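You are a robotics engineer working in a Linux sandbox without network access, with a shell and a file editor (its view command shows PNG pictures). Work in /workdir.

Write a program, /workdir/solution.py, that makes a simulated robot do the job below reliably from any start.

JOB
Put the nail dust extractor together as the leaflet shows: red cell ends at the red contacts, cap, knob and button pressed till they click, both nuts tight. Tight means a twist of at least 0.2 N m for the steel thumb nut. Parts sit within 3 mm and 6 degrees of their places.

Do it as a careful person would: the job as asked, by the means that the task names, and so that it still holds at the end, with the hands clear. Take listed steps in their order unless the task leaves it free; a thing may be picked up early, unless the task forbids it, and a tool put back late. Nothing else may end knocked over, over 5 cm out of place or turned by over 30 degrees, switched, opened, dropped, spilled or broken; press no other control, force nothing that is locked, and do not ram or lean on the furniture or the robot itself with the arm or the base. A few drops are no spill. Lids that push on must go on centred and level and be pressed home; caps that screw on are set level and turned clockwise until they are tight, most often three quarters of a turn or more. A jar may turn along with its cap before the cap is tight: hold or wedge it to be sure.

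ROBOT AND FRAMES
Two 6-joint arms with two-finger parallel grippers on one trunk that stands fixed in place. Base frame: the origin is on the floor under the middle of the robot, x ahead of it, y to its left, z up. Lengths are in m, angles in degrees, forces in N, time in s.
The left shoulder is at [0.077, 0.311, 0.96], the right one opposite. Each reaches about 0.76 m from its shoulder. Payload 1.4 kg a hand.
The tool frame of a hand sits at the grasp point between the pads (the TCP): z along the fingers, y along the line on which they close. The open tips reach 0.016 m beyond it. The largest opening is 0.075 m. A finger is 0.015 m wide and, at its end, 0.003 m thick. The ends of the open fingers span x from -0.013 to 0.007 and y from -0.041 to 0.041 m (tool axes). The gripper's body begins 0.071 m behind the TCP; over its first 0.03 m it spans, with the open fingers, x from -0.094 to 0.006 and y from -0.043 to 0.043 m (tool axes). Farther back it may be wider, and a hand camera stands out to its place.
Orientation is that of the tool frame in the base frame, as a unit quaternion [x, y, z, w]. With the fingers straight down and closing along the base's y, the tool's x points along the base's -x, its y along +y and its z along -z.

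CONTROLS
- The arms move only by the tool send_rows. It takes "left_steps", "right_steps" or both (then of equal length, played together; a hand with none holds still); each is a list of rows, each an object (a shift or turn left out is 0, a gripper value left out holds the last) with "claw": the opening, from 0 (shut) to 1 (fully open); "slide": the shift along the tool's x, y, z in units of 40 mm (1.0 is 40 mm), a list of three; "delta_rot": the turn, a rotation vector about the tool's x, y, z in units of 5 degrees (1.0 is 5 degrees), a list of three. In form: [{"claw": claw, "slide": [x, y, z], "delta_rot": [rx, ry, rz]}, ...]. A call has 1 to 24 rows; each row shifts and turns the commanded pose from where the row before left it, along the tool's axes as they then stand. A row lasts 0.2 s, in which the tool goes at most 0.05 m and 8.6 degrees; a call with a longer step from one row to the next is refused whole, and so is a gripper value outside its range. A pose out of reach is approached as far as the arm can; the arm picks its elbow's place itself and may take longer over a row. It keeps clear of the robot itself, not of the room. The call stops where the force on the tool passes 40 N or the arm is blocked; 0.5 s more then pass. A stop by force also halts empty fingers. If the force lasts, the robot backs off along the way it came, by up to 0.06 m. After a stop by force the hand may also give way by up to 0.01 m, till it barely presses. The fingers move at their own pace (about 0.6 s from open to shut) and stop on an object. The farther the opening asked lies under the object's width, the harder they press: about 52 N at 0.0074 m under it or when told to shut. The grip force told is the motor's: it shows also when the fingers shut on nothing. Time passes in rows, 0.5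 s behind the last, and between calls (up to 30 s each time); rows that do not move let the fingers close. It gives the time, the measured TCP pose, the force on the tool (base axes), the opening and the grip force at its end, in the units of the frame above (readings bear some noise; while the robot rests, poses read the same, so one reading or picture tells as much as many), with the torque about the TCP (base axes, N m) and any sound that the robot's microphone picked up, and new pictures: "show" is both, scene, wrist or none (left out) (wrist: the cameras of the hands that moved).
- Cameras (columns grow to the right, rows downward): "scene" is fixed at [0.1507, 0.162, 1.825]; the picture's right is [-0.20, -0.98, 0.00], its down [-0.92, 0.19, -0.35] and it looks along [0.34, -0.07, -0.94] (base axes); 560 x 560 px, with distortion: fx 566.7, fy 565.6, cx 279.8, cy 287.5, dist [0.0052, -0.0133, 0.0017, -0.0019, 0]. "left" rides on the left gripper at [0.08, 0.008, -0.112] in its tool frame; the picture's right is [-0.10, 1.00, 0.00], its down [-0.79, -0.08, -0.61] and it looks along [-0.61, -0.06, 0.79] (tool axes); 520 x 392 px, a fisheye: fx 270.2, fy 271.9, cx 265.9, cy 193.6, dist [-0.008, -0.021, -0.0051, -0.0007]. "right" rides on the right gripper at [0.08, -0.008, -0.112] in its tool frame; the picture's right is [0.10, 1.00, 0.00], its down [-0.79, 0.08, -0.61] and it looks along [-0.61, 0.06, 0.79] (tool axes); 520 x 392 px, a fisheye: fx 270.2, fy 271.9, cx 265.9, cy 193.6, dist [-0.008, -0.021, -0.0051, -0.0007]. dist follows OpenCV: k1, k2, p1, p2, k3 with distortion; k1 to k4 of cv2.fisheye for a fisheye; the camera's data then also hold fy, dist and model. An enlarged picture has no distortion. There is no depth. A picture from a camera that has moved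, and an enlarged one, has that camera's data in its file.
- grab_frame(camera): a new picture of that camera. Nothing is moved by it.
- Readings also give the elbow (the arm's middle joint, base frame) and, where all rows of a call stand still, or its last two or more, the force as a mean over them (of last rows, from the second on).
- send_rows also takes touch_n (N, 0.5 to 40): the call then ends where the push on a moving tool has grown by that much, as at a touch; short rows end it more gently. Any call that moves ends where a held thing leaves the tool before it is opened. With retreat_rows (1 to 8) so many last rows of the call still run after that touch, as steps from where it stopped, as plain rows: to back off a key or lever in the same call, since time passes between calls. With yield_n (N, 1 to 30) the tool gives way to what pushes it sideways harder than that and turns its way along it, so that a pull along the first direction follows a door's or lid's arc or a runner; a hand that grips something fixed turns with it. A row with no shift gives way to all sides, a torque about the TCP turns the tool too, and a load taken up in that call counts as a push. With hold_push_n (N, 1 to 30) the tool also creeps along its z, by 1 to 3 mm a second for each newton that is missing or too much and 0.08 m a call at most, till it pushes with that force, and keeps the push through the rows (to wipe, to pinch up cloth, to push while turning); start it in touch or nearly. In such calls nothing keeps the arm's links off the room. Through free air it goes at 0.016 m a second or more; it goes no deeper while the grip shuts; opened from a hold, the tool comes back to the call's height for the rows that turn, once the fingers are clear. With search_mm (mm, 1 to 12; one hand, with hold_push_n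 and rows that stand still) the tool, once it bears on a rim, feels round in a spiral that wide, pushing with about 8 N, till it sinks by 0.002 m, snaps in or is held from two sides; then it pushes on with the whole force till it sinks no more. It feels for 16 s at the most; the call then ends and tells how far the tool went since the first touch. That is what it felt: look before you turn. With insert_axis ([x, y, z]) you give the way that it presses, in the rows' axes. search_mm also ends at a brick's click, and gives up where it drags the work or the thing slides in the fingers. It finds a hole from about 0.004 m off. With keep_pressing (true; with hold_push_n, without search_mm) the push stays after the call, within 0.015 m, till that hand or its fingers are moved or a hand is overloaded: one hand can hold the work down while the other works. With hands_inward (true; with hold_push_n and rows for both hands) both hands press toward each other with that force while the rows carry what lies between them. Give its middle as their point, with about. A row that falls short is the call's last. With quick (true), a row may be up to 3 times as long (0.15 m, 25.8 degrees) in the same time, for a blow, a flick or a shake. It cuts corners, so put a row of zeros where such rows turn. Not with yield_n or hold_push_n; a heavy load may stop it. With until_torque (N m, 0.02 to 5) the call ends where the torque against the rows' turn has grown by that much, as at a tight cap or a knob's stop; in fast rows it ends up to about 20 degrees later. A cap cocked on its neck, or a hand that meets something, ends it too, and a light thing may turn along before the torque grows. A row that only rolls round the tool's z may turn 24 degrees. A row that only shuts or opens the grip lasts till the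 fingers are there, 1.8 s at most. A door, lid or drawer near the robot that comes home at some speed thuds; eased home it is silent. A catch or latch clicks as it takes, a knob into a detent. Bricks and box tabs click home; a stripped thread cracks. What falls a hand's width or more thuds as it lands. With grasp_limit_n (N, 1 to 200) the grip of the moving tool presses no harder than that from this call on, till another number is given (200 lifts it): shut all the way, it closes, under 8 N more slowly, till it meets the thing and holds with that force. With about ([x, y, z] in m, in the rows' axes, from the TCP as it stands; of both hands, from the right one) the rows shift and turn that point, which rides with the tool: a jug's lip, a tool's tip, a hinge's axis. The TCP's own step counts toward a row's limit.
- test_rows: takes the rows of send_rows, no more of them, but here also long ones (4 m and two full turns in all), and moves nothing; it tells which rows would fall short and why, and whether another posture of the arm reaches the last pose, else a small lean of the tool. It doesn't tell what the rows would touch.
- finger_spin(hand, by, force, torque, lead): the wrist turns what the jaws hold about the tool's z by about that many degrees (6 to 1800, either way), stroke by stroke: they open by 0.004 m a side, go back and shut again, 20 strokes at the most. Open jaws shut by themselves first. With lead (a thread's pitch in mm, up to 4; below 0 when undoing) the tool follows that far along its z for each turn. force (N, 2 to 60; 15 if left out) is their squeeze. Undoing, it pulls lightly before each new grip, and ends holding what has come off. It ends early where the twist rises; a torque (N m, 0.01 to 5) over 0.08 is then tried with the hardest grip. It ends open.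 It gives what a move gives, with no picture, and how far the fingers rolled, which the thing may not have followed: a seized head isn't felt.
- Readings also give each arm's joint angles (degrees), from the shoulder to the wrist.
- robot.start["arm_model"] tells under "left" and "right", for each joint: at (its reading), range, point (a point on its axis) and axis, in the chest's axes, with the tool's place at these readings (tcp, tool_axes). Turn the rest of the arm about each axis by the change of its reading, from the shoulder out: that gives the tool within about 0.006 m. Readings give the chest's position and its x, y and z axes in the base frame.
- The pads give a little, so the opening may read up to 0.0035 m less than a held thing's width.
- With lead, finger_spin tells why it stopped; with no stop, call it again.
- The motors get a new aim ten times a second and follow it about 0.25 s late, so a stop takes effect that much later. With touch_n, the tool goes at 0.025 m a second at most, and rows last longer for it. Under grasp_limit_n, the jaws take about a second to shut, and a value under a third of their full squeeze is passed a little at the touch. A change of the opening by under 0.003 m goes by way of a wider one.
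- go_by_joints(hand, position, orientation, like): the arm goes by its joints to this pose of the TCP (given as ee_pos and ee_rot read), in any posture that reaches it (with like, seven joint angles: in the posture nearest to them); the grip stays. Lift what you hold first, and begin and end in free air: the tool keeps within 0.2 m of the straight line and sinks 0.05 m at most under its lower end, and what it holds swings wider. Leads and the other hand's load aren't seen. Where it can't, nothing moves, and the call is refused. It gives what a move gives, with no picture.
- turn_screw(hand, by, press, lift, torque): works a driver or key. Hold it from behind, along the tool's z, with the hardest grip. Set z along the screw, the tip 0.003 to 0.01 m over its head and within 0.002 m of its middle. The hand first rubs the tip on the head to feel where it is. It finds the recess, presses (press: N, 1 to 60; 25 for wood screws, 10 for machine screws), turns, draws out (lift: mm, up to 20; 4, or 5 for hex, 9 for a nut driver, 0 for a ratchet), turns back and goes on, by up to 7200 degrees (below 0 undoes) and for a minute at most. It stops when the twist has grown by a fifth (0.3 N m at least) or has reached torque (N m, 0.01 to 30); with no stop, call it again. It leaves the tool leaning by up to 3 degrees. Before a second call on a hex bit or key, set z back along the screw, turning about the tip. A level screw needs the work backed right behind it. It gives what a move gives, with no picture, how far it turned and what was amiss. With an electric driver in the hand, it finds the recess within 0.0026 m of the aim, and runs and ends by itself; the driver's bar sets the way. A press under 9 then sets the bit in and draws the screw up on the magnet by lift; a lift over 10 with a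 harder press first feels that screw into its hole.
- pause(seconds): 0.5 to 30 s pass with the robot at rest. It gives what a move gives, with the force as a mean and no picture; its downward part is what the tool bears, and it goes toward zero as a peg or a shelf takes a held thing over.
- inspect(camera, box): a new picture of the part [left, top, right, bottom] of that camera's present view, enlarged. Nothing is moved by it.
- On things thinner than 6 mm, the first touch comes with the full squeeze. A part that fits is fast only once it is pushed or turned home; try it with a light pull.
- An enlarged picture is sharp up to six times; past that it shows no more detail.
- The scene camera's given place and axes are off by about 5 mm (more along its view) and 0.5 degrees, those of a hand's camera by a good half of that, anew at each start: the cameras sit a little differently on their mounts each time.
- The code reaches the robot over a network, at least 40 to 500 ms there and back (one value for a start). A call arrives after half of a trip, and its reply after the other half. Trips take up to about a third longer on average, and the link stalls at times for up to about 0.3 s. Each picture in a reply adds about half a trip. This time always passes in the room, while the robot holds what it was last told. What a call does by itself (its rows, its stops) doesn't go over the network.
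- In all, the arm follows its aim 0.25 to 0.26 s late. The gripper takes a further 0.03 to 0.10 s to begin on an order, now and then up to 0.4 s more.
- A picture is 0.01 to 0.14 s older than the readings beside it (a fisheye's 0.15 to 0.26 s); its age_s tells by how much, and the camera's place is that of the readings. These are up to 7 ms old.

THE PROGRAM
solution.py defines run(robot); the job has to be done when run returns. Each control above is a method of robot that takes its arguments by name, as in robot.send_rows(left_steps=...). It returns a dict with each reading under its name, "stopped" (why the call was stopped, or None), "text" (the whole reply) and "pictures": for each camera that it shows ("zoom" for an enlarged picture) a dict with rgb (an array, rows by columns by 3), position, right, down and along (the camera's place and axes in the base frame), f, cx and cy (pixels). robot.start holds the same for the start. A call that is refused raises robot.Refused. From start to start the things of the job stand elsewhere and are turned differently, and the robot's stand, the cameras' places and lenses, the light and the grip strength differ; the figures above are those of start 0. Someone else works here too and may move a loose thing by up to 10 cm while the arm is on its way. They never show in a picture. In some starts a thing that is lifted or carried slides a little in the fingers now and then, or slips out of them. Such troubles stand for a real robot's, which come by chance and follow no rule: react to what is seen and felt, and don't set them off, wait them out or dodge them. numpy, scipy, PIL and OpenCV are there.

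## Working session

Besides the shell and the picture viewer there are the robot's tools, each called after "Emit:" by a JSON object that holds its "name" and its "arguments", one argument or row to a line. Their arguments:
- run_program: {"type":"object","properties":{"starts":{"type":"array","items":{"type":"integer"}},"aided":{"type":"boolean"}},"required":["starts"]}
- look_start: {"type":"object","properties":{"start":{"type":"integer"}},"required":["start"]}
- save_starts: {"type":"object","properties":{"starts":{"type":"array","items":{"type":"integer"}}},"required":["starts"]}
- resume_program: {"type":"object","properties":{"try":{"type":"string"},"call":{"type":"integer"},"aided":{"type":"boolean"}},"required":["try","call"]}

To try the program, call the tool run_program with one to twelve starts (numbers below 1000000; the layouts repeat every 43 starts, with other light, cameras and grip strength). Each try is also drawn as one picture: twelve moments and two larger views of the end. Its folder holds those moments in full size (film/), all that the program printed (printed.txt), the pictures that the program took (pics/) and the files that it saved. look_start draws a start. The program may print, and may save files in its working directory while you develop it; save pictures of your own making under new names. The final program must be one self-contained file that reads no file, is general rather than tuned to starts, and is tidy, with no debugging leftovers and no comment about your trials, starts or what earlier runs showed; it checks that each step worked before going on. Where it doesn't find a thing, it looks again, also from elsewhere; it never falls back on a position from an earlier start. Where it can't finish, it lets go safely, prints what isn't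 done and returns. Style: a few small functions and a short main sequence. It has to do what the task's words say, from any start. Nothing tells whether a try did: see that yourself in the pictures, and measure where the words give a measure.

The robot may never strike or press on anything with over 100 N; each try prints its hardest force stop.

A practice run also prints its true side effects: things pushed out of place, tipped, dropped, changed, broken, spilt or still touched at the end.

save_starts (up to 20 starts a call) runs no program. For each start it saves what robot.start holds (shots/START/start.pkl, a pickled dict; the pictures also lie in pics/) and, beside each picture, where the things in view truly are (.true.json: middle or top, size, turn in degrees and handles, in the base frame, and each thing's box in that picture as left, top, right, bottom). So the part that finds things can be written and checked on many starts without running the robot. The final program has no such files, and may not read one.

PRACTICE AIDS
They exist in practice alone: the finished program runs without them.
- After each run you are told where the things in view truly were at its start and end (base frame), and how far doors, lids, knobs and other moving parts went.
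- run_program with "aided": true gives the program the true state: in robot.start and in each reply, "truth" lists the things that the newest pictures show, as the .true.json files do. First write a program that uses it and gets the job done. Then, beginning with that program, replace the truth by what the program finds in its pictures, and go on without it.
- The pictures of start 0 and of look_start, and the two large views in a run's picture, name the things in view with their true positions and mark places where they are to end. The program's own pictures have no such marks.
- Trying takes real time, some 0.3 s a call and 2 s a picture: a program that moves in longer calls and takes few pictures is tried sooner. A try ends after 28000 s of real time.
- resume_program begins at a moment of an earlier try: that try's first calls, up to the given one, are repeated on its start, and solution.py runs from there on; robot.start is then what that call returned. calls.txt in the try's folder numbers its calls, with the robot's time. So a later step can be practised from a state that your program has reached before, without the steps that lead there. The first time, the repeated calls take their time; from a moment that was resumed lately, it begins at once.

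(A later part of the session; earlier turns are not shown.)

```bash
cd /workdir; cat src/cb_find.py src/d_arm.py
```

```text
# ---------------------------------------------------------------- finding parts

@dataclass(eq=False)
class Part:
    kind: Kind
    pose: np.ndarray
    score: float = 0.0

    @property
    def place(self):
        return self.pose[:3, 3]

    def overlaps(self, shape, T):
        """Whether its middle lies within the outline of another thing."""
        x, y, _ = apply(inv(T), self.place)
        return cv2.pointPolygonTest(shape.hull, (x / MM, y / MM), True) > -5


def paint_penalty(kind, T, view):
    """Grows with how far the colours in the picture differ from the part's."""
    points, colours = apply(T, np.array([p for p, _ in kind.paint]) * MM), np.array([c for _, c in kind.paint])
    shown = view.covers(points) & ~view.blocked(points)
    tint = colours[:, :3] - colours[:, :3].mean(1, keepdims=True)
    error = view.tones(points) - view.white - colours[:, :3]
    light, paler = error.mean(1, keepdims=True), np.sum(error * unit(tint), 1, keepdims=True)
    deviations = np.c_[light / colours[:, 3:], paler / (0.06 + 0.25 * norm(tint, axis=1, keepdims=True)),
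                       (error - light - paler * unit(tint)) / 0.07]
    return 0.12 * max(np.minimum(norm(deviations, axis=1), 5)[shown].mean() - 1.4, 0) if shown.any() else 0.1


def guesses(kind, view, centre, reach):
    """Rough (score, pose, view) triples for a part of this kind within reach of a place on the table."""
    size, (points, ways), found = kind.shape.radius, kind.plan, []
    chart = Chart(view, frame(centre + [0, 0, kind.face * MM]), reach + size, max(reach / 170, size / 25, 0.7 * MM))
    steps = 1 if kind.symmetry == ROUND else int(2 * np.pi * size / chart.cell / kind.symmetry / 3) + 1
    for yaw in np.arange(steps) * 2 * np.pi / kind.symmetry / steps:
        R = rot(z=yaw)
        for score, shift in chart.matches(apply(chart.plane, points @ R.T), ways @ R.T, 10 // steps + 2):
            found.append((score - paint_penalty(kind, frame(centre + shift, R), view), frame(centre + shift, R), view))
    return found


def examine(kind, T, view):
    """Fits a part from a rough pose, and scores it by its edges, its colours and how much of it shows."""
    pixels = view.f / norm(T[:3, 3] - view.eye) * MM
    seen = max((fit(kind.shape, T @ spot(slide), [view], spread([5, 5, 4], [5, 5, 6]),
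                    (3 * pixels, 1.5 * pixels, max(0.7 * pixels, 1.4), 1.4)) for slide in kind.slides), key=lambda f: f.support)
    points = apply(seen.pose, kind.shape.points[::len(kind.shape.points) // 60 + 1])
    shown = np.mean(view.covers(points) & ~view.blocked(points))
    return Part(kind, seen.pose, seen.support - paint_penalty(kind, seen.pose, view) - 0.6 * max(0.7 - shown, 0))


def best_parts(kind, found, taken, count, tries=4):
    """The likeliest parts among rough guesses, apart from each other and from the (shape, pose) pairs taken."""
    tried, parts, chosen = [], [], []
    for _, T, view in sorted(found, key=lambda guess: -guess[0]):
        fresh = all(other is not view or norm(T[:3, 3] - place) > 0.5 * kind.shape.radius for place, other in tried)
        if len(tried) < tries and fresh and not any(Part(kind, T).overlaps(*thing) for thing in taken):
            tried.append((T[:3, 3], view))
            parts.append(examine(kind, T, view))
    for part in sorted(parts, key=lambda p: -p.score):
        if len(chosen) < count and part.score > 0.42 and not any(part.overlaps(kind.shape, p.pose) for p in chosen):
            chosen.append(part)
    return chosen
# ---------------------------------------------------------------- calibration

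def bend(q, errors):
    """What the true joint angles have beyond their readings: offsets, and a sag under the arm's weight."""
    sag = np.zeros((3, 6))
    sag[[0, 1, 1, 2], [1, 1, 2, 3]] = errors[6:10]
    return errors[:6] + np.sin(pitches(q)) @ sag


def true_pose(side, q, errors):
    return frame(errors[10:13]) @ forward(side, q + bend(q, errors)) @ frame(errors[13:16], rot(*errors[16:]))


class Calibration:
    """A Kalman filter over the housing's pose and the errors of both arms."""

    DOUBT = np.r_[[2.5 * DEG] * 6, [0.7 * DEG] * 4, [3 * MM] * 3, [0.8 * MM] * 3, [0.3 * DEG] * 3]
    SLOT = {"left": slice(6, 25), "right": slice(25, 44)}

    def __init__(self):
        self.housing, self.errors = frame((0, 0, MAT_TOP)), {side: np.zeros(19) for side in SIGN}
        self.cov = np.diag(np.r_[np.zeros(6), self.DOUBT, self.DOUBT] ** 2)

    def loosen(self, shift, turn):
        """Allows for the housing to have slid by so many mm and degrees."""
        self.cov[:6, :6] += spread([shift, shift, 0], [0, 0, turn])

    def expect(self, side, q):
        """How the housing's apparent pose depends on the state, and its covariance."""
        pose = true_pose(side, q, self.errors[side])
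        A = np.eye(6, 44)
        A[:, self.SLOT[side]] = derivative(lambda e: pose @ inv(true_pose(side, q, e)) @ self.housing, self.errors[side])
        tool = A[:, self.SLOT[side]][:, 13:]
        return A, A @ self.cov @ A.T + tool @ spread(0.4, 0.12) @ tool.T

    def update(self, side, q, seen):
        A, cov = self.expect(side, q)
        gain = self.cov @ A.T @ inv(cov)
        step = gain @ offset(seen.pose, self.housing)
        self.cov -= gain @ (cov - seen.cov) @ gain.T
        self.housing = moved(self.housing, step[:6])
        self.errors = {name: self.errors[name] + step[slot] for name, slot in self.SLOT.items()}


# ---------------------------------------------------------------- the arms

STIFFNESS = np.array([80, 80, 80, 10, 10, 10])
FRICTION = np.array([0.45, 1.15, 1.1, 1.15, 1.05, 0.85]) * DEG
RUN_UP = np.array([0, 0, 0, -1.4, 1.5, 1.5]) * DEG
TRAVEL_HEIGHT, WIDEST = 0.92, 75


def between(a, b, count):
    return [a + (b - a) * (k + 1) / count for k in range(count)]


def size_of(A, B):
    """A step's length in rows."""
    step = offset(B, A)
    return max(norm(step[:3]) / 0.045, norm(step[3:]) / (8 * DEG))


def row_of(step):
    return {"slide": (step[:3, 3] / 0.04).tolist(), "delta_rot": (rotvec(step[:3, :3]) / (5 * DEG)).tolist()}


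class Arm:
    """Moves one arm in true coordinates, leading each soft joint by the lag that its friction causes."""

    def __init__(self, robot, side, calibration):
        self.robot, self.side, self.calibration = robot, side, calibration
        self.lens = robot.start["pictures"][side]
        self.mount = inv(read_pose(robot.start, side)) @ camera_pose(self.lens)
        self.lag, self.slack, self.white = np.array([FRICTION, FRICTION]), FRICTION, 5.25
        self.clicks, self.held = 0, None  # held: the pose in the tool of the part in the fingers
        self.take(robot.start, resync=True)

    def take(self, reading, resync=False):
        self.reading, self.q = reading, read_joints(reading, self.side)
        self.opening = reading[self.side + "_grip_width"] / MM
        self.clicks += "heard: snap" in reading["text"]
        self.halted = reading["stopped"] or ("out of reach" if "approached as far as" in reading["text"] else None)
        if resync or self.halted:
            self.aim, self.command = self.q, read_pose(reading, self.side)
        if reading["stopped"]: note(self.side, "STOP", reading["stopped"])  # dbg
        trace(self, reading)  # dbg

    def pose_at(self, q):
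        return true_pose(self.side, q, self.calibration.errors[self.side])

    @property
    def pose(self):
        return self.pose_at(self.q)

    def joints(self, T):
        """The readings at which the tool truly is at T, and the angle that is then left to spare."""
        errors = self.calibration.errors[self.side]
        true = inverse(self.side, frame(-errors[10:13]) @ T @ inv(frame(errors[13:16], rot(*errors[16:]))))
        q = true - bend(true - bend(true, errors), errors)
        return q, np.minimum(leeway(q), true[..., 2] - LOW[2] + 5 * DEG)

    def leaning(self, T):
        """Joints for the place of T, with the fingers tilted outward as far as the reach demands."""
        axis = unit(np.cross(T[:3, 3] - BASE[self.side], [0, 0, 1]))
        for lean in np.arange(0, 60) * DEG:
            q, spare = self.joints(moved(T, np.r_[0, 0, 0, axis * lean]))
            if spare > 1.5 * DEG:
                return q
        raise Trouble("a place is out of reach")

    def rates(self, q, point):
        """How a point fixed to the tool shifts, and the tool turns, with each joint."""
        return derivative(lambda x: self.pose_at(x) @ frame(point), q)

    def rows(self, aims):
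        """Rows that take the command through these joint angles, with what each of them aims at."""
        aim, command, rows = self.aim, self.command, []
        for goal in np.clip(aims, LOW, HIGH):
            count = int(max(1.1 * size_of(command, forward(self.side, goal)), np.abs(goal - aim).max() / (10 * DEG))) + 1
            for aim in between(aim, goal, count):
                step, command = inv(command) @ forward(self.side, aim), forward(self.side, aim)
                rows.append((row_of(step), aim, command))
        return rows

    def send(self, rows, **options):
        self.take(self.robot.send_rows(**{self.side + "_steps": rows}, **options))

    def play(self, aims, **options):
        """Commands these joint angles in turn."""
        rows = self.rows(aims)
        for start in range(0, len(rows), 24):
            batch = rows[start:start + 24]
            _, self.aim, self.command = batch[-1]
            self.send([row for row, _, _ in batch], **options)
            if self.halted:
                raise Trouble(f"the {self.side} arm was stopped: {self.halted}")

    def lead(self, path):
        """The commands under which the joints keep to a path."""
        steps = np.diff([self.q, *path], axis=0)
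        return list(path + np.where(steps > 0, self.lag[1], -self.lag[0]) * (np.abs(steps) > 0.02 * DEG))

    def follow(self, path):
        """Runs a path of joint angles through free air, and learns from where it ends."""
        aims, last = self.lead(path), path[-1] - [self.q, *path][max(len(path) - 4, 0)]
        self.play(aims + [aims[-1]] * 2 + [path[-1]])
        note("    follow", (path[-1] - self.q) / DEG, last / DEG, self.lag[(last > 0) * 1, range(6)] / DEG, self.q[2] / DEG)  # dbg
        for j in np.flatnonzero(np.abs(last) > 0.6 * DEG):
            lag = self.lag[int(last[j] > 0)]
            lag[j] = np.clip(lag[j] + 0.6 * np.sign(last[j]) * (path[-1][j] - self.q[j]), 0.2 * FRICTION[j], 2.2 * FRICTION[j])

    def line(self, A, B, pace=0.02):
        """Joint angles along a straight line, for so many m a row."""
        step = offset(B, A)
        count = int(max(norm(step[:3]) / pace, norm(step[3:]) / (200 * DEG * pace))) + 2
        return [self.leaning(moved(A, part)) for part in between(np.zeros(6), step, count)]

    def go(self, goal, pace=0.02):
        self.follow(self.line(self.pose, goal, pace))

    def route(self, goal, height):
        """Joint angles that lead up to a height, across and down to the goal."""
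        here = self.pose
        up = self.line(here, raised(here, height - here[2, 3]), 0.025) if here[2, 3] < height else [self.q]
        down = self.line(raised(goal, height - goal[2, 3]), goal, 0.025) if goal[2, 3] < height else []
        over = self.leaning(raised(goal, max(height - goal[2, 3], 0)))
        count = int(1.6 * max(size_of(self.pose_at(up[-1]), self.pose_at(over)), np.abs(over - up[-1]).max() / (9 * DEG))) + 2
        return up + [up[-1] + (over - up[-1]) * (1 - np.cos(a)) / 2 for a in between(0, np.pi, count)] + down

    def travel(self, goal, height=TRAVEL_HEIGHT):
        self.follow(self.route(goal, height))

    def mend(self, goal, point, within):
        """Turns the wrist till the shoulder alone can bring a point of the tool to its place at the goal.
        A stuck joint can't make a small step, so it backs off and takes a run-up."""
        for attempt in range(9):
            rates = self.rates(self.q, point)
            miss = offset(goal @ frame(point), self.pose @ frame(point))
            step = np.linalg.solve(rates[np.ix_([0, 1, 2, 5], [1, 3, 4, 5])], miss[[0, 1, 2, 5]])
            step = np.r_[0, step[0], 0, step[1:]]
            wrong = np.abs(step) * [0, 0, 0, 0.25, 0.18, 0.06] > within
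            note("  mend", attempt, step / DEG, "tilt", (miss - rates @ step)[3:5] / DEG, "dz", miss[2] / MM, self.slack[3:] / DEG)  # dbg
            if not wrong.any() or attempt == 8:
                return step[1]
            start, end = self.q + (step + RUN_UP) * wrong, self.q + step * wrong
            lead = np.sign(RUN_UP) * wrong
            self.play(between(self.q, start + lead * FRICTION, 2) + [start + lead * FRICTION]
                      + between(start - lead * self.slack, end - lead * self.slack, 5) + [end - lead * self.slack] * 2 + [end])
            self.slack = np.clip(self.slack + 0.7 * lead * (self.q - end), 0.3 * FRICTION, 2 * FRICTION)

    def swing(self, depth, q=None):
        """The turn of the shoulder that lowers the hand by that much."""
        return -depth / self.rates(self.q if q is None else q, np.zeros(3))[2, 1]

    def sink(self, angle):
        """Lowers the hand by the shoulder alone, or lifts it."""
        shoulder, start, lag = np.eye(6)[1], self.q, np.sign(angle) * self.lag[int(angle > 0), 1]
        path = between(start + shoulder * 0.7 * lag, start + shoulder * (angle + lag), int(abs(angle) / (0.25 * DEG)) + 2)
        self.play(path + [path[-1]] * 2)
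        note("  sink", angle / DEG, (self.q - start) / DEG)  # dbg
        self.rest()

    def rest(self):
        """Lets the command go to where the arm stands."""
        self.play([self.q])

    def push(self, point, force):
        """Presses a point of the tool straight down."""
        twist = self.rates(self.q, point)[2] * -force / STIFFNESS
        twist += FRICTION * np.clip(twist / FRICTION, -1, 1) * 0.7
        start = self.q
        self.play(between(start, start + twist, int(force / 3) + 3) + [start + twist] * 2)
        note("  push", force, offset(self.pose @ frame(point), self.pose_at(start) @ frame(point)) * U, self.reading[self.side + "_contact_force"])  # dbg
        self.play(between(self.aim, self.q, 3))

        self.send([{"claw": float(np.clip(opening / WIDEST, 0, 1))}])

    def look(self, centre, radius):
        """An enlarged picture of a ball in the room."""
        pose, lens = self.pose @ self.mount, self.lens
        way = apply(inv(pose), centre)
        angle = np.arctan2(norm(way[:2]), way[2])
        angle *= 1 + lens["dist"] @ angle ** np.array([2, 4, 6, 8])
        middle = np.array([lens["cx"], lens["cy"]]) + lens["f"] * angle * unit(way[:2])
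        half = int(np.clip(lens["f"] * np.arctan(radius / norm(way)), 44, 150))
        left, top = np.clip(middle - half, 0, np.array(lens["rgb"].shape[1::-1]) - 2 * half).astype(int).tolist()
        reply = self.robot.inspect(camera=self.side, box=[left, top, left + 2 * half, top + 2 * half])
        tell(reply)  # dbg
        return View(reply["pictures"]["zoom"], pose, [(gripper_shape(round(self.opening)), self.pose)], self.white)

    def jump(self, T):
        """Goes to a pose as it reads, by the joints; this also tells where the command stands."""
        self.take(self.robot.go_by_joints(hand=self.side, position=T[:3, 3].tolist(),
                                          orientation=Rotation.from_matrix(T[:3, :3]).as_quat().tolist()))
        if not self.halted:
            self.aim, self.command = inverse(self.side, T), T
```

```bash
cd /workdir; cat src/e_bench.py src/f_plan.py
```

```text
# ---------------------------------------------------------------- the bench

FLIP = spot(90, yaw=180)  # the fan box looks the same when the housing is turned about it
PARKS = [(0.27, 0.36, 0.99), (0.2, 0.52, 1.0), (0.3, 0.2, 1.0)]


class Bench:
    """The arms, and what is known of the things in front of them."""

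    def __init__(self, robot):
        self.robot, self.calibration = robot, Calibration()
        self.arms = {side: Arm(robot, side, self.calibration) for side in SIGN}
        self.loose, self.placed, self.shape, self.mat, self.surveys = [], [], HOUSING, np.eye(4), 0

    @property
    def housing(self):
        return self.calibration.housing

    def level(self, points):
        """The height of the mat or of the table under each point."""
        return MAT_TOP - MAT_THICKNESS * np.any(np.abs(apply(inv(self.mat), points)[:, :2]) > MAT_HALF, axis=1)

    def height(self, points):
        return (points[:, 2] - self.level(points)).min()

    @property
    def assembly(self):
        return self.shape, self.housing

    def obstacles(self, but=None):
        return ([self.assembly] + [(shape, self.mat) for shape in SURROUNDINGS]
                + [(part.kind.shape, part.pose) for part in self.loose if part is not but])

    def add(self, step, T):
        """Notes that a part now sits in the housing."""
        self.placed.append(step)
        self.shape = Shape(self.shape.solids + set_at(step.kind.shape, T))
        self.shape.tag = ('solids', self.shape.solids)  # dbg

    def headroom(self, arm, goal):
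        """The height at which the hand clears all that lies on its way to a goal."""
        return TRAVEL_HEIGHT if norm((goal - arm.pose)[:2, 3]) > 0.03 else 0

    def make_room(self, worker):
        """Parks all but one arm."""
        for arm in self.arms.values():
            if arm is not worker and norm((arm.pose - park_pose(arm))[:3, 3]) > 0.04:
                arm.travel(park_pose(arm))


def park_pose(arm, place=PARKS[0]):
    return hand_pose(np.array(place) * [1, SIGN[arm.side], 1], 15 * SIGN[arm.side])


def spot_housing(bench):
    """Finds the housing roughly in the scene camera, moving the arms if they hide it."""
    middle, fits = np.array([0.46, 0.02, MAT_TOP]), []
    for place in PARKS:
        for arm in bench.arms.values():
            arm.jump(park_pose(arm, place if arm.side == "left" else PARKS[0]))
        size = bench.robot.start["pictures"]["scene"]["rgb"].shape
        picture = bench.robot.inspect(camera="scene", box=[0, 0, size[1], size[0]])["pictures"]["zoom"]
        view = View(picture, camera_pose(picture))
        found = search(HOUSING, [frame(middle) @ spot(yaw=yaw) for yaw in range(0, 360, 5)],
                       Chart(view, raised(frame(middle), 0.04), 0.42, 3 * MM))
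        fits += [fit(HOUSING, T, [view], spread([20, 20, 10], [0.7, 0.7, 5]), (3, 2, 1.2)) for _, T in found[:4]]
        best = max(fits, key=lambda f: f.support)
        fits.append(fit(HOUSING, best.pose @ FLIP, [view], spread([20, 20, 10], [0.7, 0.7, 5]), (3, 2, 1.2)))
        best = max(fits, key=lambda f: f.support)
        note("scene", best.support, best.pose[:3, 3] * 1e3, yaw_of(best.pose) / DEG); keep("scene", view, [(HOUSING, best.pose)])  # dbg
        if best.support > 0.43:
            break
    bench.calibration.housing = frame((*best.pose[:2, 3], MAT_TOP), rot(z=yaw_of(best.pose)))
    bench.calibration.loosen(15, 1.5)
    return view, best.pose


def spot_mat(view, housing):
    """Finds the green mat under the housing."""
    middle, grid = frame(housing[:3, 3]), np.array(list(product(range(-140, 141, 10), range(-380, 381, 10), [0]))) * MM
    found = search(MAT, [middle @ spot(yaw=yaw) for yaw in range(-2, 3)], Chart(view, middle, 0.56, 4 * MM), 8)
    _, T = max(found, key=lambda pair: pair[0] + np.mean(view.tones(apply(pair[1], grid)) @ [-1, 1, 0] > 0.12))
    seen = fit(MAT, T, [view], spread([10, 10, 0.5], [0.3, 0.3, 1]), (3, 2, 1.2))
    note("mat", seen.support, seen.pose[:3, 3] * 1e3, yaw_of(seen.pose) / DEG); keep("mat", view, [(MAT, seen.pose)])  # dbg
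    return seen.pose


def viewpoint(arm, centre, distance, yaw=0, tilt=-15):
    """A pose from which the camera sees a place past the fingertips, as steeply as the arm allows."""
    way = centre - BASE[arm.side]
    for lean, nearer, share in product(range(tilt, 50, 5), (0, 0.04), (1, 0.5, 0)):
        T = hand_pose(centre, share * np.arctan2(way[1], way[0]) / DEG + yaw, lean)
        T = T @ frame((distance - nearer) * np.array([np.sin(18 * DEG), 0, -np.cos(18 * DEG)]) - arm.mount[:3, 3])
        if arm.joints(T)[1] > 6 * DEG and T[0, 3] > 0.24 and (T @ arm.mount)[0, 3] > 0.16 and T[2, 3] > 0.89:
            return T
    return None


def sight_housing(bench, arm, view):
    """Fits the housing in a picture and learns from it; gives its pose as this hand finds it here, or None."""
    before, calibration = arm.pose, bench.calibration
    _, cov = calibration.expect(arm.side, arm.q)
    if np.sqrt(np.trace(cov[:3, :3])) > 4 * MM:
        seen, flipped = (refit(bench.shape, T, view, apply(T, np.array([0, 0, 0.03])), 0.16, 0.08, cov, range(-9, 10, 3))
                         for T in (bench.housing, bench.housing @ FLIP))
        if flipped.support > max(seen.support, 0.4):
            calibration.housing, seen = bench.housing @ FLIP, flipped
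    else:
        seen = fit(bench.shape, bench.housing, [view], cov, (10, 5, 2.5, 1.2))
    note("housing", arm.side, seen.support, offset(seen.pose, bench.housing) * U, "sd", np.sqrt(np.diag(cov)) * U); keep("housing", view, [(bench.shape, seen.pose)], prior=bench.housing, cov=cov, q=arm.q, side=arm.side)  # dbg
    if seen.support < 0.4:
        return None
    calibration.update(arm.side, arm.q, seen)
    return arm.pose @ inv(before) @ seen.pose


def calibrate_mount(arm):
    """Finds where the camera truly sits on the hand, from the outline of the open fingers."""
    tips = np.array([0, 0, 0.005])
    view = arm.look(apply(arm.pose, tips), 0.056)
    view.pose, view.eye, view.blockers = arm.mount, arm.mount[:3, 3], []
    seen = refit(OPEN_FINGERS, np.eye(4), view, tips, 0.06, 0.012, spread(3, 0.1))
    note("mount", arm.side, seen.support, offset(seen.pose, np.eye(4)) * U); keep("fingers", view, [(OPEN_FINGERS, seen.pose)])  # dbg
    return seen


def calibrate(bench, arm):
    """Shows the hand's camera its own fingers and the housing from several postures."""
    arm.set_grip(WIDEST)
    fits = []
    for x, y in ((0.3, 0.3), (0.4, 0.4), (0.36, 0.2), (0.42, 0.3)):
        arm.travel(hand_pose((x, y * SIGN[arm.side], 0.95), 0, 10))
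        fits.append(calibrate_mount(arm))
        if fits[-1].support > 0.62:
            break
    arm.mount = inv(max(fits, key=lambda f: f.support).pose) @ arm.mount
    arm.set_grip(0)
    middle, sightings = bench.housing[:3, 3] + [0, 0, 0.03], 0
    for distance, yaw, tilt in ((0.33, 0, -10), (0.3, -50, 10), (0.25, 0, 25), (0.28, 50, -5), (0.33, 20, 15), (0.26, -20, 0)):
        T = viewpoint(arm, middle, distance, yaw, tilt)
        if T is not None and sightings < 4:
            arm.travel(T)
            sightings += sight_housing(bench, arm, arm.look(middle, 0.16)) is not None
    if sightings < 3:
        raise Trouble(f"the {arm.side} camera does not find the housing")


def survey(bench, arm, tiles):
    """Pictures of the table on this arm's side of the housing, each with the place that it shows."""
    views = []
    bench.make_room(arm)
    arm.set_grip(0)
    for x, y in tiles:
        centre = np.array([bench.mat[0, 3] + x, bench.housing[1, 3] + y * SIGN[arm.side], MAT_TOP - 2 * MM])
        while (T := viewpoint(arm, centre, 0.37)) is None and centre[0] < 0.32:
            centre[0] += 0.02
        if T is None: note("no viewpoint", centre)  # dbg
        if T is not None:
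            arm.travel(T)
            views.append((arm.look(centre, 0.17), centre))
            views[-1][0].blockers.append(bench.assembly)
            keep("survey", views[-1][0], centre=centre, housing=bench.housing)  # dbg
    if not bench.surveys:
        arm.white = np.median([np.log(np.percentile(view.smooth, 90, axis=(0, 1))) for view, _ in views], axis=0)
    for view, _ in views:
        view.white = arm.white
    return views


TILES = [[(-0.14, 0), (-0.12, 0.2), (0.1, 0.2), (0.1, 0.43), (-0.12, 0.43)],
         [(-0.12, 0.1), (0.13, 0.08), (0, 0.16), (0.14, 0.32), (0, 0.35), (0, 0.52), (-0.15, 0.32)]]


def take_stock(bench):
    """Finds the parts that are still loose, from other viewpoints each time."""
    views = [view for arm in bench.arms.values() for view in survey(bench, arm, TILES[bench.surveys % 2])]
    bench.loose = []
    bench.surveys += 1
    for kind in KINDS:
        count = sum(step.kind is kind and step not in bench.placed for step in STEPS)
        found = [guess for view, centre in views for guess in guesses(kind, view, centre, 0.19)] if count else []
        bench.loose += best_parts(kind, found, bench.obstacles(), count, 4 + 4 * count)
    note("stock", [(p.kind.name, (p.place * 1e3).round().tolist(), round(p.score, 2)) for p in bench.loose])  # dbg


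def set_up(bench):
    view, housing = spot_housing(bench)
    mat = spot_mat(view, housing)
    for arm in bench.arms.values():
        bench.make_room(arm)
        calibrate(bench, arm)
    shift = (bench.housing - housing) @ spot(45)
    bench.mat = frame((*(mat + shift)[:2, 3], MAT_TOP), rot(z=yaw_of(mat)))
# ---------------------------------------------------------------- planning a grasp

PAD = np.array([[x, 0, z] for z in range(17) for x in range(-7 - (16 - z) // 2, 7)]) * MM


@lru_cache(None)
def hold_pose(kind, grip, tilt):
    """The tool's pose in the part's frame, with the pads' share that bears on the part centred on it."""
    (yaw, shift, _), (low, high) = grip, np.array(kind.band) * MM
    T = hand_pose((0, 0, 0), 0, tilt)
    pad = apply(T, PAD)
    bearing = pad[pad[:, 2] < pad[:, 2].min() + high - low]
    return spot(yaw=yaw) @ frame((shift * MM - bearing[:, 0].mean(), 0, low - pad[:, 2].min())) @ T


def strain(arm, poses):
    """How awkward each pose and the way down to it are for the arm; infinite if out of reach."""
    total = 0
    for height, margin in (0, 4 * DEG), (0.02, 2 * DEG):
        q, spare = arm.joints(raised(poses, height))
        elbow, wrist, lean, roll = np.abs(q.T[2:]) / DEG
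        awkward = np.maximum([55 - elbow, wrist - 72], 0) / 12
        total += np.where(spare > margin, np.sum(awkward ** 2, 0) + (lean / 45) ** 2 + (roll / 110) ** 2, np.inf) / 2
    return total


def crowding(bench, arm, T):
    """Grows as the hand comes near the robot's body; infinite if it meets that, or its camera the table."""
    gap = min(body_gap(forward(arm.side, arm.joints(raised(T, height))[0])) for height in (0, 0.03, 0.06))
    return 3 * max(1 - gap / 0.04, 0) if gap > 10 * MM and bench.height(apply(T, CAMERA.points)) > 6 * MM else np.inf


def clearance(T, opening, obstacles):
    """How near the hand at T comes to any of the obstacles, in mm."""
    hand, gaps = gripper_shape(round(opening)), [1.0]
    for shape, pose in obstacles:
        if norm(pose[:2, 3] - T[:2, 3]) < shape.radius + 0.2:
            gaps += [shape.gap(apply(inv(pose) @ T, hand.points)), hand.gap(apply(inv(T) @ pose, shape.points)),
                     shape.gap(apply(inv(pose) @ T, CAMERA.points)) - 5 * MM]
    return min(gaps) / MM


class Holds:
    """The ways in which the hands can hold a part that is at some pose."""

    def __init__(self, bench, part, pose, seated=False):
        self.bench, self.part, self.kind, self.pose, self.seated = bench, part, part.kind, pose, seated
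        self.obstacles = bench.obstacles(part)
        self.room = ((16, 3), (10, 2), (5, 0.5)) if seated else ((24, 5), (16, 4), (10, 3), (7, 2))
        self.ways, self.known = {}, {}
        for way in product(bench.arms.values(), self.kind.grips, range(-30, 50, 5)):
            poses = pose @ self.kind.turns @ hold_pose(self.kind, *way[1:])
            costs = strain(way[0], poses)
            self.ways[way] = [(costs[i], poses[i]) for i in np.argsort(costs) if costs[i] < np.inf]

    @cached_property
    def least(self):
        """The cost of the handiest way."""
        cost = np.inf
        for way in sorted(self.ways, key=self.floor):
            cost = min(cost, self.best(way)[0]) if self.floor(way) + 0.5 < cost else cost
        return cost

    def floor(self, way):
        return self.ways[way][0][0] if self.ways[way] else np.inf

    def options(self, way):
        """For a way to hold it: the costs, tool poses and openings with which the hand fits in."""
        arm, (_, _, width), _ = way
        for cost, T in self.ways[way]:
            cost += crowding(self.bench, arm, T)
            if cost == np.inf:
                continue
            hidden = HOUSING.hides(*(apply(inv(self.bench.housing), p) for p in ((T @ arm.mount)[:3, 3], self.pose[None, :3, 3])), -8 * MM)
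            for rank, (extra, gap) in enumerate(self.room):
                opening = min(width + extra, WIDEST)
                if (self.bench.height(apply(T, gripper_shape(round(opening)).points)) > -0.5 * MM
                        and clearance(T, opening, self.obstacles) > gap):
                    yield cost + 0.3 * rank ** 2 + 3 * hidden[0], T, opening
                    break

    def best(self, way):
        if way not in self.known:
            self.known[way] = min(islice(self.options(way), 3), key=lambda option: option[0], default=(np.inf, None, None))
        return self.known[way]


@dataclass
class Plan:
    cost: float
    arm: Arm = None
    part: Part = None
    width: float = 0
    hold: np.ndarray = None  # the tool's pose on the part
    pick: np.ndarray = None  # the tool's pose in the room, and its opening there
    opening: float = 0
    put: np.ndarray = None
    release: float = 0
    action: str = "rest"
    end: np.ndarray = None  # where a shove should leave the part


def plan_move(source, goal):
    """The handiest way to hold a part both where it is and where it is to go."""
    def fixed(way):
        return ((way[2] - 5) / 22) ** 2 + 0.3 * source.kind.grips.index(way[1])

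    plan = Plan(np.inf)
    for way in sorted(source.ways, key=lambda w: fixed(w) + source.floor(w) + goal.floor(w)):
        if fixed(way) + source.floor(way) + goal.floor(way) >= plan.cost:
            break
        if goal.best(way)[0] < np.inf:
            (a, *pick), (b, *put) = source.best(way), goal.best(way)
            if fixed(way) + a + b < plan.cost:
                plan = Plan(fixed(way) + a + b, way[0], source.part, way[1][2], hold_pose(source.kind, *way[1:]), *pick, *put,
                            "seat" if goal.seated else "rest")
    return plan


def room_round(bench, part, T):
    """How far a part at T keeps from the other things and from the table's edge."""
    kind = part.kind
    gaps = [apply(T, kind.shape.points)[:, 0].min() - (bench.mat[0, 3] - 0.21)]
    for shape, pose in bench.obstacles(part):
        if norm(pose[:2, 3] - T[:2, 3]) < shape.radius + kind.shape.radius + 0.03:
            inside = Part(kind, T).overlaps(shape, pose) or Part(kind, pose).overlaps(kind.shape, T)
            gaps.append(-1 if inside else min(shape.gap(apply(inv(pose) @ T, kind.shape.points[::4])),
                                              kind.shape.gap(apply(inv(T) @ pose, shape.points[::2]))))
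    return min(gaps)


def free_spots(bench, part):
    """Level poses on the table with room for a part, from the middle of the arms' reach outward."""
    kind, taken = part.kind, np.empty((0, 3))
    places = sorted(product(range(240, 600, 20), range(-440, 441, 20)), key=lambda p: np.hypot(p[0] - 380, abs(p[1]) * 0.5 - 60))
    for (x, y), yaw in product(places, range(0, 360 // kind.symmetry, 30)):
        if np.any(norm((taken - [x, y, yaw]) / [50, 50, 1], axis=1) < 1):
            continue
        T = spot(x, y, MAT_TOP / MM, yaw)
        middle, whole = (bench.level(apply(T, drum(r, 0, 1, n=8)[0])) for r in (25, kind.shape.radius / MM + 12))
        T[2, 3] = middle.min()
        if middle.min() == whole.max() and room_round(bench, part, T) > 12 * MM:
            taken = np.vstack([taken, [x, y, yaw]])
            yield T


def plan_rest(source, goal):
    """A move to a place on the table from which the part can be taken to its goal."""
    best = Plan(np.inf)
    for count, T in enumerate(free_spots(source.bench, source.part) if source.least + goal.least < np.inf else []):
        middle = Holds(source.bench, source.part, T)
        plan = plan_move(source, middle)
        if plan.cost < best.cost:
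            plan.cost += 1.5 * plan_move(middle, goal).cost + 2
            best = min(best, plan, key=lambda p: p.cost)
        if best.cost < count / 4 + 5 or count > 250:
            break
    return best


def shoved(part, point, way, distance):
    """The poses through which a part slides when a point of it is pushed along the table."""
    poses, local, drag = [part.pose], apply(inv(part.pose), point), (0.6 * part.kind.shape.radius) ** 2
    for _ in range(5):
        lever = (apply(poses[-1], local) - poses[-1][:3, 3]) * [1, 1, 0]
        shift = (drag * way + lever * (lever @ way)) / (drag + lever @ lever) * distance / 5
        poses.append(moved(poses[-1], np.r_[shift, np.cross(lever, shift) / drag]))
    return poses


def shove_hand(bench, part, point, way, distance):
    """The handiest plan to push a point of a part with the shut fingers."""
    options, hand, obstacles = [], gripper_shape(0), bench.obstacles(part)
    floor = bench.level(point + np.outer([-0.02, 0, distance], way)).max() + 3 * MM
    for arm, yaw, lean in product(bench.arms.values(), range(0, 360, 30), range(-30, 46, 10)):
        R = rot(*unit(np.cross(point - BASE[arm.side], [0, 0, 1])) * lean * DEG) @ hand_pose(point, yaw)[:3, :3]
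        T = frame(np.r_[point[:2], floor - (hand.points @ R[2]).min()], R)
        T[:2, 3] -= R[:2, 2] * 14 * MM
        options.append((strain(arm, np.array([frame(way * s) @ T for s in (-0.02, distance)])).sum() + (lean / 25) ** 2, arm, T))
    for cost, arm, T in sorted(options, key=lambda option: option[0])[:40]:
        starts = (frame(-way * back * MM) @ T for back in (10, 14, 19, 25))
        start = next((S for S in starts if clearance(S, 0, [(part.kind.shape, part.pose)]) > 3.5), None)
        if cost < np.inf and start is not None:
            end = frame(way * distance) @ T
            cost += crowding(bench, arm, start) + crowding(bench, arm, end)
            if cost < np.inf and all(clearance(S, 0, obstacles) > 3 for S in (start, (start + end) / 2, end)):
                return Plan(cost, arm, part, 0, inv(part.pose) @ start, start, 0, end, 0, "shove")
    return Plan(np.inf)


def plan_shove(bench, part):
    """A push that brings a part to where it can be taken, or at least nearer the middle of an arm's reach."""
    hull, options = part.kind.shape.hull[:, 0] * MM, []
    room = min(room_round(bench, part, part.pose) - MM, 5 * MM)
    for heading, share in product(np.arange(12) * 30 * DEG, (0, 0.6, -0.6) if part.kind.shape.radius > 0.02 else (0,)):
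        R = rot(z=heading)
        line = np.linspace([-0.13, 0, 0], [0, 0, 0], 131) + [0, share * (hull @ R[:2, 1]).max(), 0]
        entry = next(p for p in line @ R.T if p @ R[:, 0] > -MM or cv2.pointPolygonTest(part.kind.shape.hull, p[:2] / MM, False) >= 0)
        point, way = apply(part.pose, entry), unit(part.pose[:3, :3] @ R[:, 0] * [1, 1, 0])
        path = shoved(part, point, way, 0.05)
        steps = [bench.level(apply(T, np.c_[hull, hull[:, 0] * 0])).max() for T in path]
        if max(steps) == steps[0] and all(room_round(bench, part, T) > room for T in path[1:]):
            remote = min(abs(norm((path[-1][:3, 3] - base)[:2]) - 0.38) for base in BASE.values())
            options.append((min(Holds(bench, part, path[-1]).least, 6) + 30 * remote, point, way, path[-1]))
    best = Plan(np.inf)
    for cost, point, way, end in sorted(options, key=lambda option: option[0]):
        if cost < best.cost:
            plan = shove_hand(bench, part, point, way, 0.05)
            plan.cost, plan.end = cost + plan.cost / 3, end
            best = min(best, plan, key=lambda p: p.cost)
    return best
```

```bash
cd /workdir; cat src/g_move.py src/h_fit.py
```

```text
# ---------------------------------------------------------------- taking parts and putting them down

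def levelled(T):
    """A part that seems to lie about level does."""
    return T if tilt_of(T) > 4 * DEG else frame(T[:3, 3], rot(z=yaw_of(T)))


def nearest_turn(kind, T, like):
    """Of the poses in which a part looks the same as at T, the one most like another."""
    if kind.symmetry == ROUND:
        return T @ frame(R=rot(z=yaw_of(inv(T) @ like)))
    return min(T @ kind.turns, key=lambda P: norm(offset(P, like)[3:]))


def refine(arm, kind, starts, cov, blockers, tag):
    """Fits a part in a close picture, from each of some poses until the fit is good."""
    view, best = arm.look(apply(starts[0], np.array([0, 0, kind.shape.height / 2])), kind.shape.radius + 0.012), None
    view.blockers += blockers
    pixels = view.f / norm(starts[0][:3, 3] - view.eye) * MM
    for T in starts:
        seen = fit(kind.shape, T, [view], cov, (2.5 * pixels, 1.2 * pixels, max(0.5 * pixels, 1.6), 1.5))
        best = seen if best is None or seen.support > best.support else best
        if best.support > 0.55:
            break
    note(tag, kind.name, best.support, offset(best.pose, starts[0]) * U, "sd", np.sqrt(np.diag(best.cov)) * U); keep(tag + " " + kind.name, view, [(kind.shape, best.pose)], prior=starts[0], cov=cov, tool=arm.pose)  # dbg
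    return Fit(nearest_turn(kind, best.pose, starts[0]), best.support, best.cov)


def relocate(bench, arm, part, reach):
    """Looks for a part within reach of where it was; False if it isn't there."""
    kind, centre = part.kind, np.r_[part.place[:2], max(part.place[2], MAT_TOP) - 2 * MM]
    view = arm.look(centre + [0, 0, kind.shape.height / 2], kind.shape.radius + reach)
    view.blockers.append(bench.assembly)
    taken = [(p.kind.shape, p.pose) for p in bench.loose if p is not part]
    found = best_parts(kind, [(1.0, part.pose, view)] + guesses(kind, view, centre, reach + 0.01), taken, 1, 4)
    keep("relocate " + kind.name, view, [(kind.shape, p.pose) for p in found])  # dbg
    if found:
        note("relocated", kind.name, found[0].score, offset(nearest_turn(kind, found[0].pose, part.pose), part.pose) * U, "z", found[0].place[2] * 1e3, "tilt", tilt_of(found[0].pose) / DEG)  # dbg
        part.pose = nearest_turn(kind, levelled(found[0].pose), part.pose)
    return bool(found)


def look_round(bench, arm, part):
    """Looks for a part that is not where it was from farther off, and forgets it if it isn't seen."""
    T = viewpoint(arm, part.place, 0.33)
    if T is not None:
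        arm.set_grip(0)
        arm.travel(T)
    if not relocate(bench, arm, part, 0.13):
        bench.loose.remove(part)


def close_in(bench, plan):
    """Brings the open hand over the part; False if that doesn't lie as the plan had it."""
    arm, part, kind = plan.arm, plan.part, plan.part.kind
    planned = part.pose = plan.pick @ inv(plan.hold)

    def as_planned():
        change = offset(part.pose, planned)
        return norm(change[:3]) < 10 * MM and norm(change[3:]) < 7 * DEG

    arm.set_grip(WIDEST)
    arm.travel(raised(plan.pick, 0.1), bench.headroom(arm, plan.pick))
    found = relocate(bench, arm, part, 0.025)
    if found and as_planned():
        arm.go(raised(part.pose @ plan.hold, max(kind.shape.height, 0.02) + 0.012))
        seen = refine(arm, kind, [part.pose], spread(2.5, 3), [bench.assembly], "above")
        found = seen.support > 0.4
        part.pose = levelled(seen.pose) if found else part.pose
    if not found:
        look_round(bench, arm, part)
    return found and as_planned()


def hover(arm, goal, gap):
    """The pose from which the shoulder alone lowers the tool by about that gap to the goal."""
    q = arm.leaning(goal)
    return arm.pose_at(q - np.eye(6)[1] * arm.swing(gap, q))


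def settle(arm, goal, point):
    """Lowers the hand from just over a goal till a point of it is in its place."""
    for _ in range(3):
        angle = arm.mend(goal, point, 1.1 * MM)
        if angle < 0.1 * DEG:
            break
        arm.sink(angle)
    note("settled", offset(arm.pose, goal) * U)  # dbg


def shove(plan):
    arm, start = plan.arm, plan.part.pose @ plan.hold
    arm.set_grip(0)
    arm.go(hover(arm, start, 5 * MM), 0.008)
    settle(arm, start, np.array([0, 0, 0.014]))
    plan.part.pose = plan.end
    arm.go(start @ inv(plan.pick) @ plan.put, 0.005)
    arm.go(frame(unit((plan.pick - plan.put)[:3, 3]) * 0.008 + [0, 0, 0.03]) @ arm.pose, 0.008)


def grasp(bench, plan):
    arm, part, kind = plan.arm, plan.part, plan.part.kind
    middle = np.array([0, 0, np.mean(kind.band) * MM])
    arm.set_grip(plan.opening)
    arm.go(hover(arm, part.pose @ plan.hold, 5 * MM), 0.008)
    seen = refine(arm, kind, [part.pose], spread([2, 2, 1.5], [2, 2, 2]), [bench.assembly], "between")
    if seen.support < 0.35:
        raise Trouble(f"the {kind.name} is not between the fingers")
    part.pose = levelled(seen.pose)
    settle(arm, part.pose @ plan.hold, apply(inv(plan.hold), middle))
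    held = inv(arm.pose) @ part.pose
    arm.set_grip(0)
    note("closed", arm.opening, plan.width)  # dbg
    if abs(arm.opening + 1.2 - plan.width) > 3:
        raise Trouble(f"the fingers have missed the {kind.name}")
    held[1, 3] -= apply(held, middle)[1]
    arm.held = held
    bench.loose.remove(part)


def study_hold(bench, arm, kind):
    """Finds how the part sits in the fingers, where it may have slid or swung."""
    T, axis = arm.pose @ arm.held, arm.pose[:3, 1]
    starts = [moved(T, np.r_[0, 0, -slide * MM, axis * swing * DEG]) for slide, swing in product((0, 5), (0, 10, -10))]
    seen = refine(arm, kind, starts, spread(2, 3), [], "held")
    if seen.support < 0.35:
        raise Trouble(f"the {kind.name} is not seen in the fingers")
    arm.held = inv(arm.pose) @ seen.pose


def let_go(arm, opening):
    """Opens the fingers and lifts them clear."""
    arm.set_grip(opening)
    arm.held = None
    arm.go(raised(arm.pose, 0.05), 0.008)
    arm.jump(forward(arm.side, arm.q))


def put_down(bench, plan, place, opening):
    """Sets the part in the hand on the table."""
    arm, part = plan.arm, plan.part
    arm.travel(raised(place, 0.02) @ inv(arm.held), bench.headroom(arm, place))
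    study_hold(bench, arm, part.kind)
    arm.go(hover(arm, place @ inv(arm.held), 5 * MM), 0.008)
    for _ in range(3):
        height = arm.pose[2, 3]
        arm.sink(arm.swing(max((arm.pose @ arm.held)[2, 3] - place[2, 3], 0) + 3 * MM))
        if height - arm.pose[2, 3] < 1.5 * MM:
            break
    part.pose = levelled(arm.pose @ arm.held)
    note("put down", offset(part.pose, place) * U)  # dbg
    bench.loose.append(part)
    let_go(arm, opening)
# ---------------------------------------------------------------- fitting parts

PECKS = [(0, 0), (0, 0), (1.3, 0), (-1.3, 0), (0, 1.3), (0, -1.3), (2.6, 0), (-2.6, 0)]  # mm along and across the sight


def wide_view(bench, arm, blocker):
    view = arm.look(apply(bench.housing, np.array([0, 0, 0.04])), 0.13)
    view.blockers.append(blocker)
    return view


def study_housing(bench, arm, blocker):
    """The housing's pose as this hand finds it here, even if it has been moved."""
    view = wide_view(bench, arm, blocker)
    housing = sight_housing(bench, arm, view)
    if housing is None:
        bench.calibration.loosen(40, 8)
        housing = sight_housing(bench, arm, view)
    if housing is None:
        raise Trouble("the housing is not seen")
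    return housing


def study_seat(bench, arm, step, housing):
    """Finds the seat in a picture of the whole housing and a close one."""
    wide = wide_view(bench, arm, (step.kind.shape, arm.pose @ arm.held))
    close = arm.look(raised(housing @ step.seat, step.entry * MM / 2)[:3, 3], step.kind.shape.radius + 0.025)
    close.blockers = wide.blockers
    seen = fit(bench.shape, housing, [wide, close], spread(2, 0.3), (7, 3.5, 2, 1.3))
    note("seat", seen.support, offset(seen.pose @ step.seat, housing @ step.seat) * U); keep("seat wide", wide, [(bench.shape, seen.pose)]); first = seen.pose  # dbg
    if step.guide:
        seen = fit(step.guide, seen.pose, [close], spread([0.7, 0.7, 0.05], [0.02, 0.02, 0.3]), (5, 2.5, 1.5))
        note("guide", seen.support, offset(seen.pose @ step.seat, first @ step.seat) * U)  # dbg
    keep("seat", close, [(step.guide or bench.shape, seen.pose), (step.kind.shape, arm.pose @ arm.held)])  # dbg
    return nearest_turn(step.kind, seen.pose @ step.seat, arm.pose @ arm.held)


def line_up(bench, arm, step, housing, peck):
    """Brings the part to just over its seat; gives that and the shoulder's turn down to the entry."""
    seat = nearest_turn(step.kind, housing @ step.seat, arm.pose @ arm.held)
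    sight = unit((seat - arm.pose @ arm.mount)[:3, 3] * [1, 1, 0])
    shift = frame((peck[0] * sight + peck[1] * np.cross([0, 0, 1], sight) + [0, 0, step.entry]) * MM)
    arm.go(hover(arm, shift @ seat @ inv(arm.held), 7 * MM), 0.008)
    for _ in range(3):
        seat, before = study_seat(bench, arm, step, housing), arm.q
        angle = arm.mend(shift @ seat @ inv(arm.held), arm.held[:3, 3], 0.5 * MM)
        if arm.q is before:
            break
    return seat, angle


def lower(arm, step, seat, angle):
    """Lowers the part by that turn of the shoulder and on into its seat; False if it doesn't go in."""
    def height():
        note("   at", offset(arm.pose @ arm.held, seat) * U)  # dbg
        return offset(arm.pose @ arm.held, seat)[2] / MM

    point = arm.held[:3, 3]
    arm.sink(angle + arm.swing(3.5 * MM))
    if height() > step.entry - 2.5:
        arm.push(point, 6)
    if height() > step.entry - 2.5:
        return False
    arm.play(arm.lead(arm.line(arm.pose, seat @ inv(arm.held), 0.004)))
    arm.rest()
    clicks = arm.clicks
    for force in (10, 18, 28) if step.clicks else (6, 11):
        arm.push(point, force)
        if arm.clicks > 0 if step.clicks else height() < 2.5:
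            height()  # dbg
            return True
    return False


def insert(bench, plan, step):
    """Takes the part in the hand to its seat, trying round about it till it goes in."""
    arm, kind, seat = plan.arm, step.kind, plan.put @ inv(plan.hold)
    arm.travel(raised(seat, (step.entry - step.drop + 25) * MM) @ inv(arm.held), bench.headroom(arm, seat))
    arm.clicks = 0
    for peck in PECKS:
        study_hold(bench, arm, kind)
        housing = study_housing(bench, arm, (kind.shape, arm.pose @ arm.held))
        seat, angle = line_up(bench, arm, step, housing, peck)
        if step.drop:
            return arm.sink(angle - arm.swing((step.drop - step.entry) * MM))
        if kind is NUT:
            checkpoint(bench, step, plan=plan, seat=seat, angle=angle)  # dbg
            return screw_on(bench, plan, step, seat, angle)
        if lower(arm, step, seat, angle):
            return
        keep("missed", arm.look(apply(arm.pose, arm.held[:3, 3]), kind.shape.radius + 0.02), [(kind.shape, arm.pose @ arm.held), (bench.shape, housing)])  # dbg
        arm.go(raised(arm.pose, (seat - arm.pose @ arm.held)[2, 3] + (step.entry + 18) * MM), 0.006)
    raise Trouble(f"the {kind.name} does not go in")


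def check_seat(bench, plan, step, left):
    """Looks at a part that was left at a pose. If it doesn't sit in its seat, it counts as loose again."""
    arm, kind = plan.arm, step.kind
    arm.set_grip(WIDEST)
    housing = study_housing(bench, arm, (kind.shape, left))
    seat = nearest_turn(kind, housing @ step.seat, left)
    starts = [seat @ spot(yaw=yaw) for yaw in ((0, 13, 26, 39) if kind is FAN else (0,))] + [raised(seat, 6 * MM)]
    seen = refine(arm, kind, starts, spread([1.5, 1.5, 3], [3, 3, 5]), [(bench.shape, housing)], "placed")
    if seen.support > 0.45 and (norm(offset(seen.pose, seat)[:3]) > 4 * MM or tilt_of(seen.pose) > 6 * DEG):
        plan.part.pose = seen.pose
        bench.loose.append(plan.part)
    else:
        turned = seen.pose if kind is FAN else seat
        bench.add(step, step.seat @ frame(R=rot(z=yaw_of(inv(housing @ step.seat) @ turned))))
```

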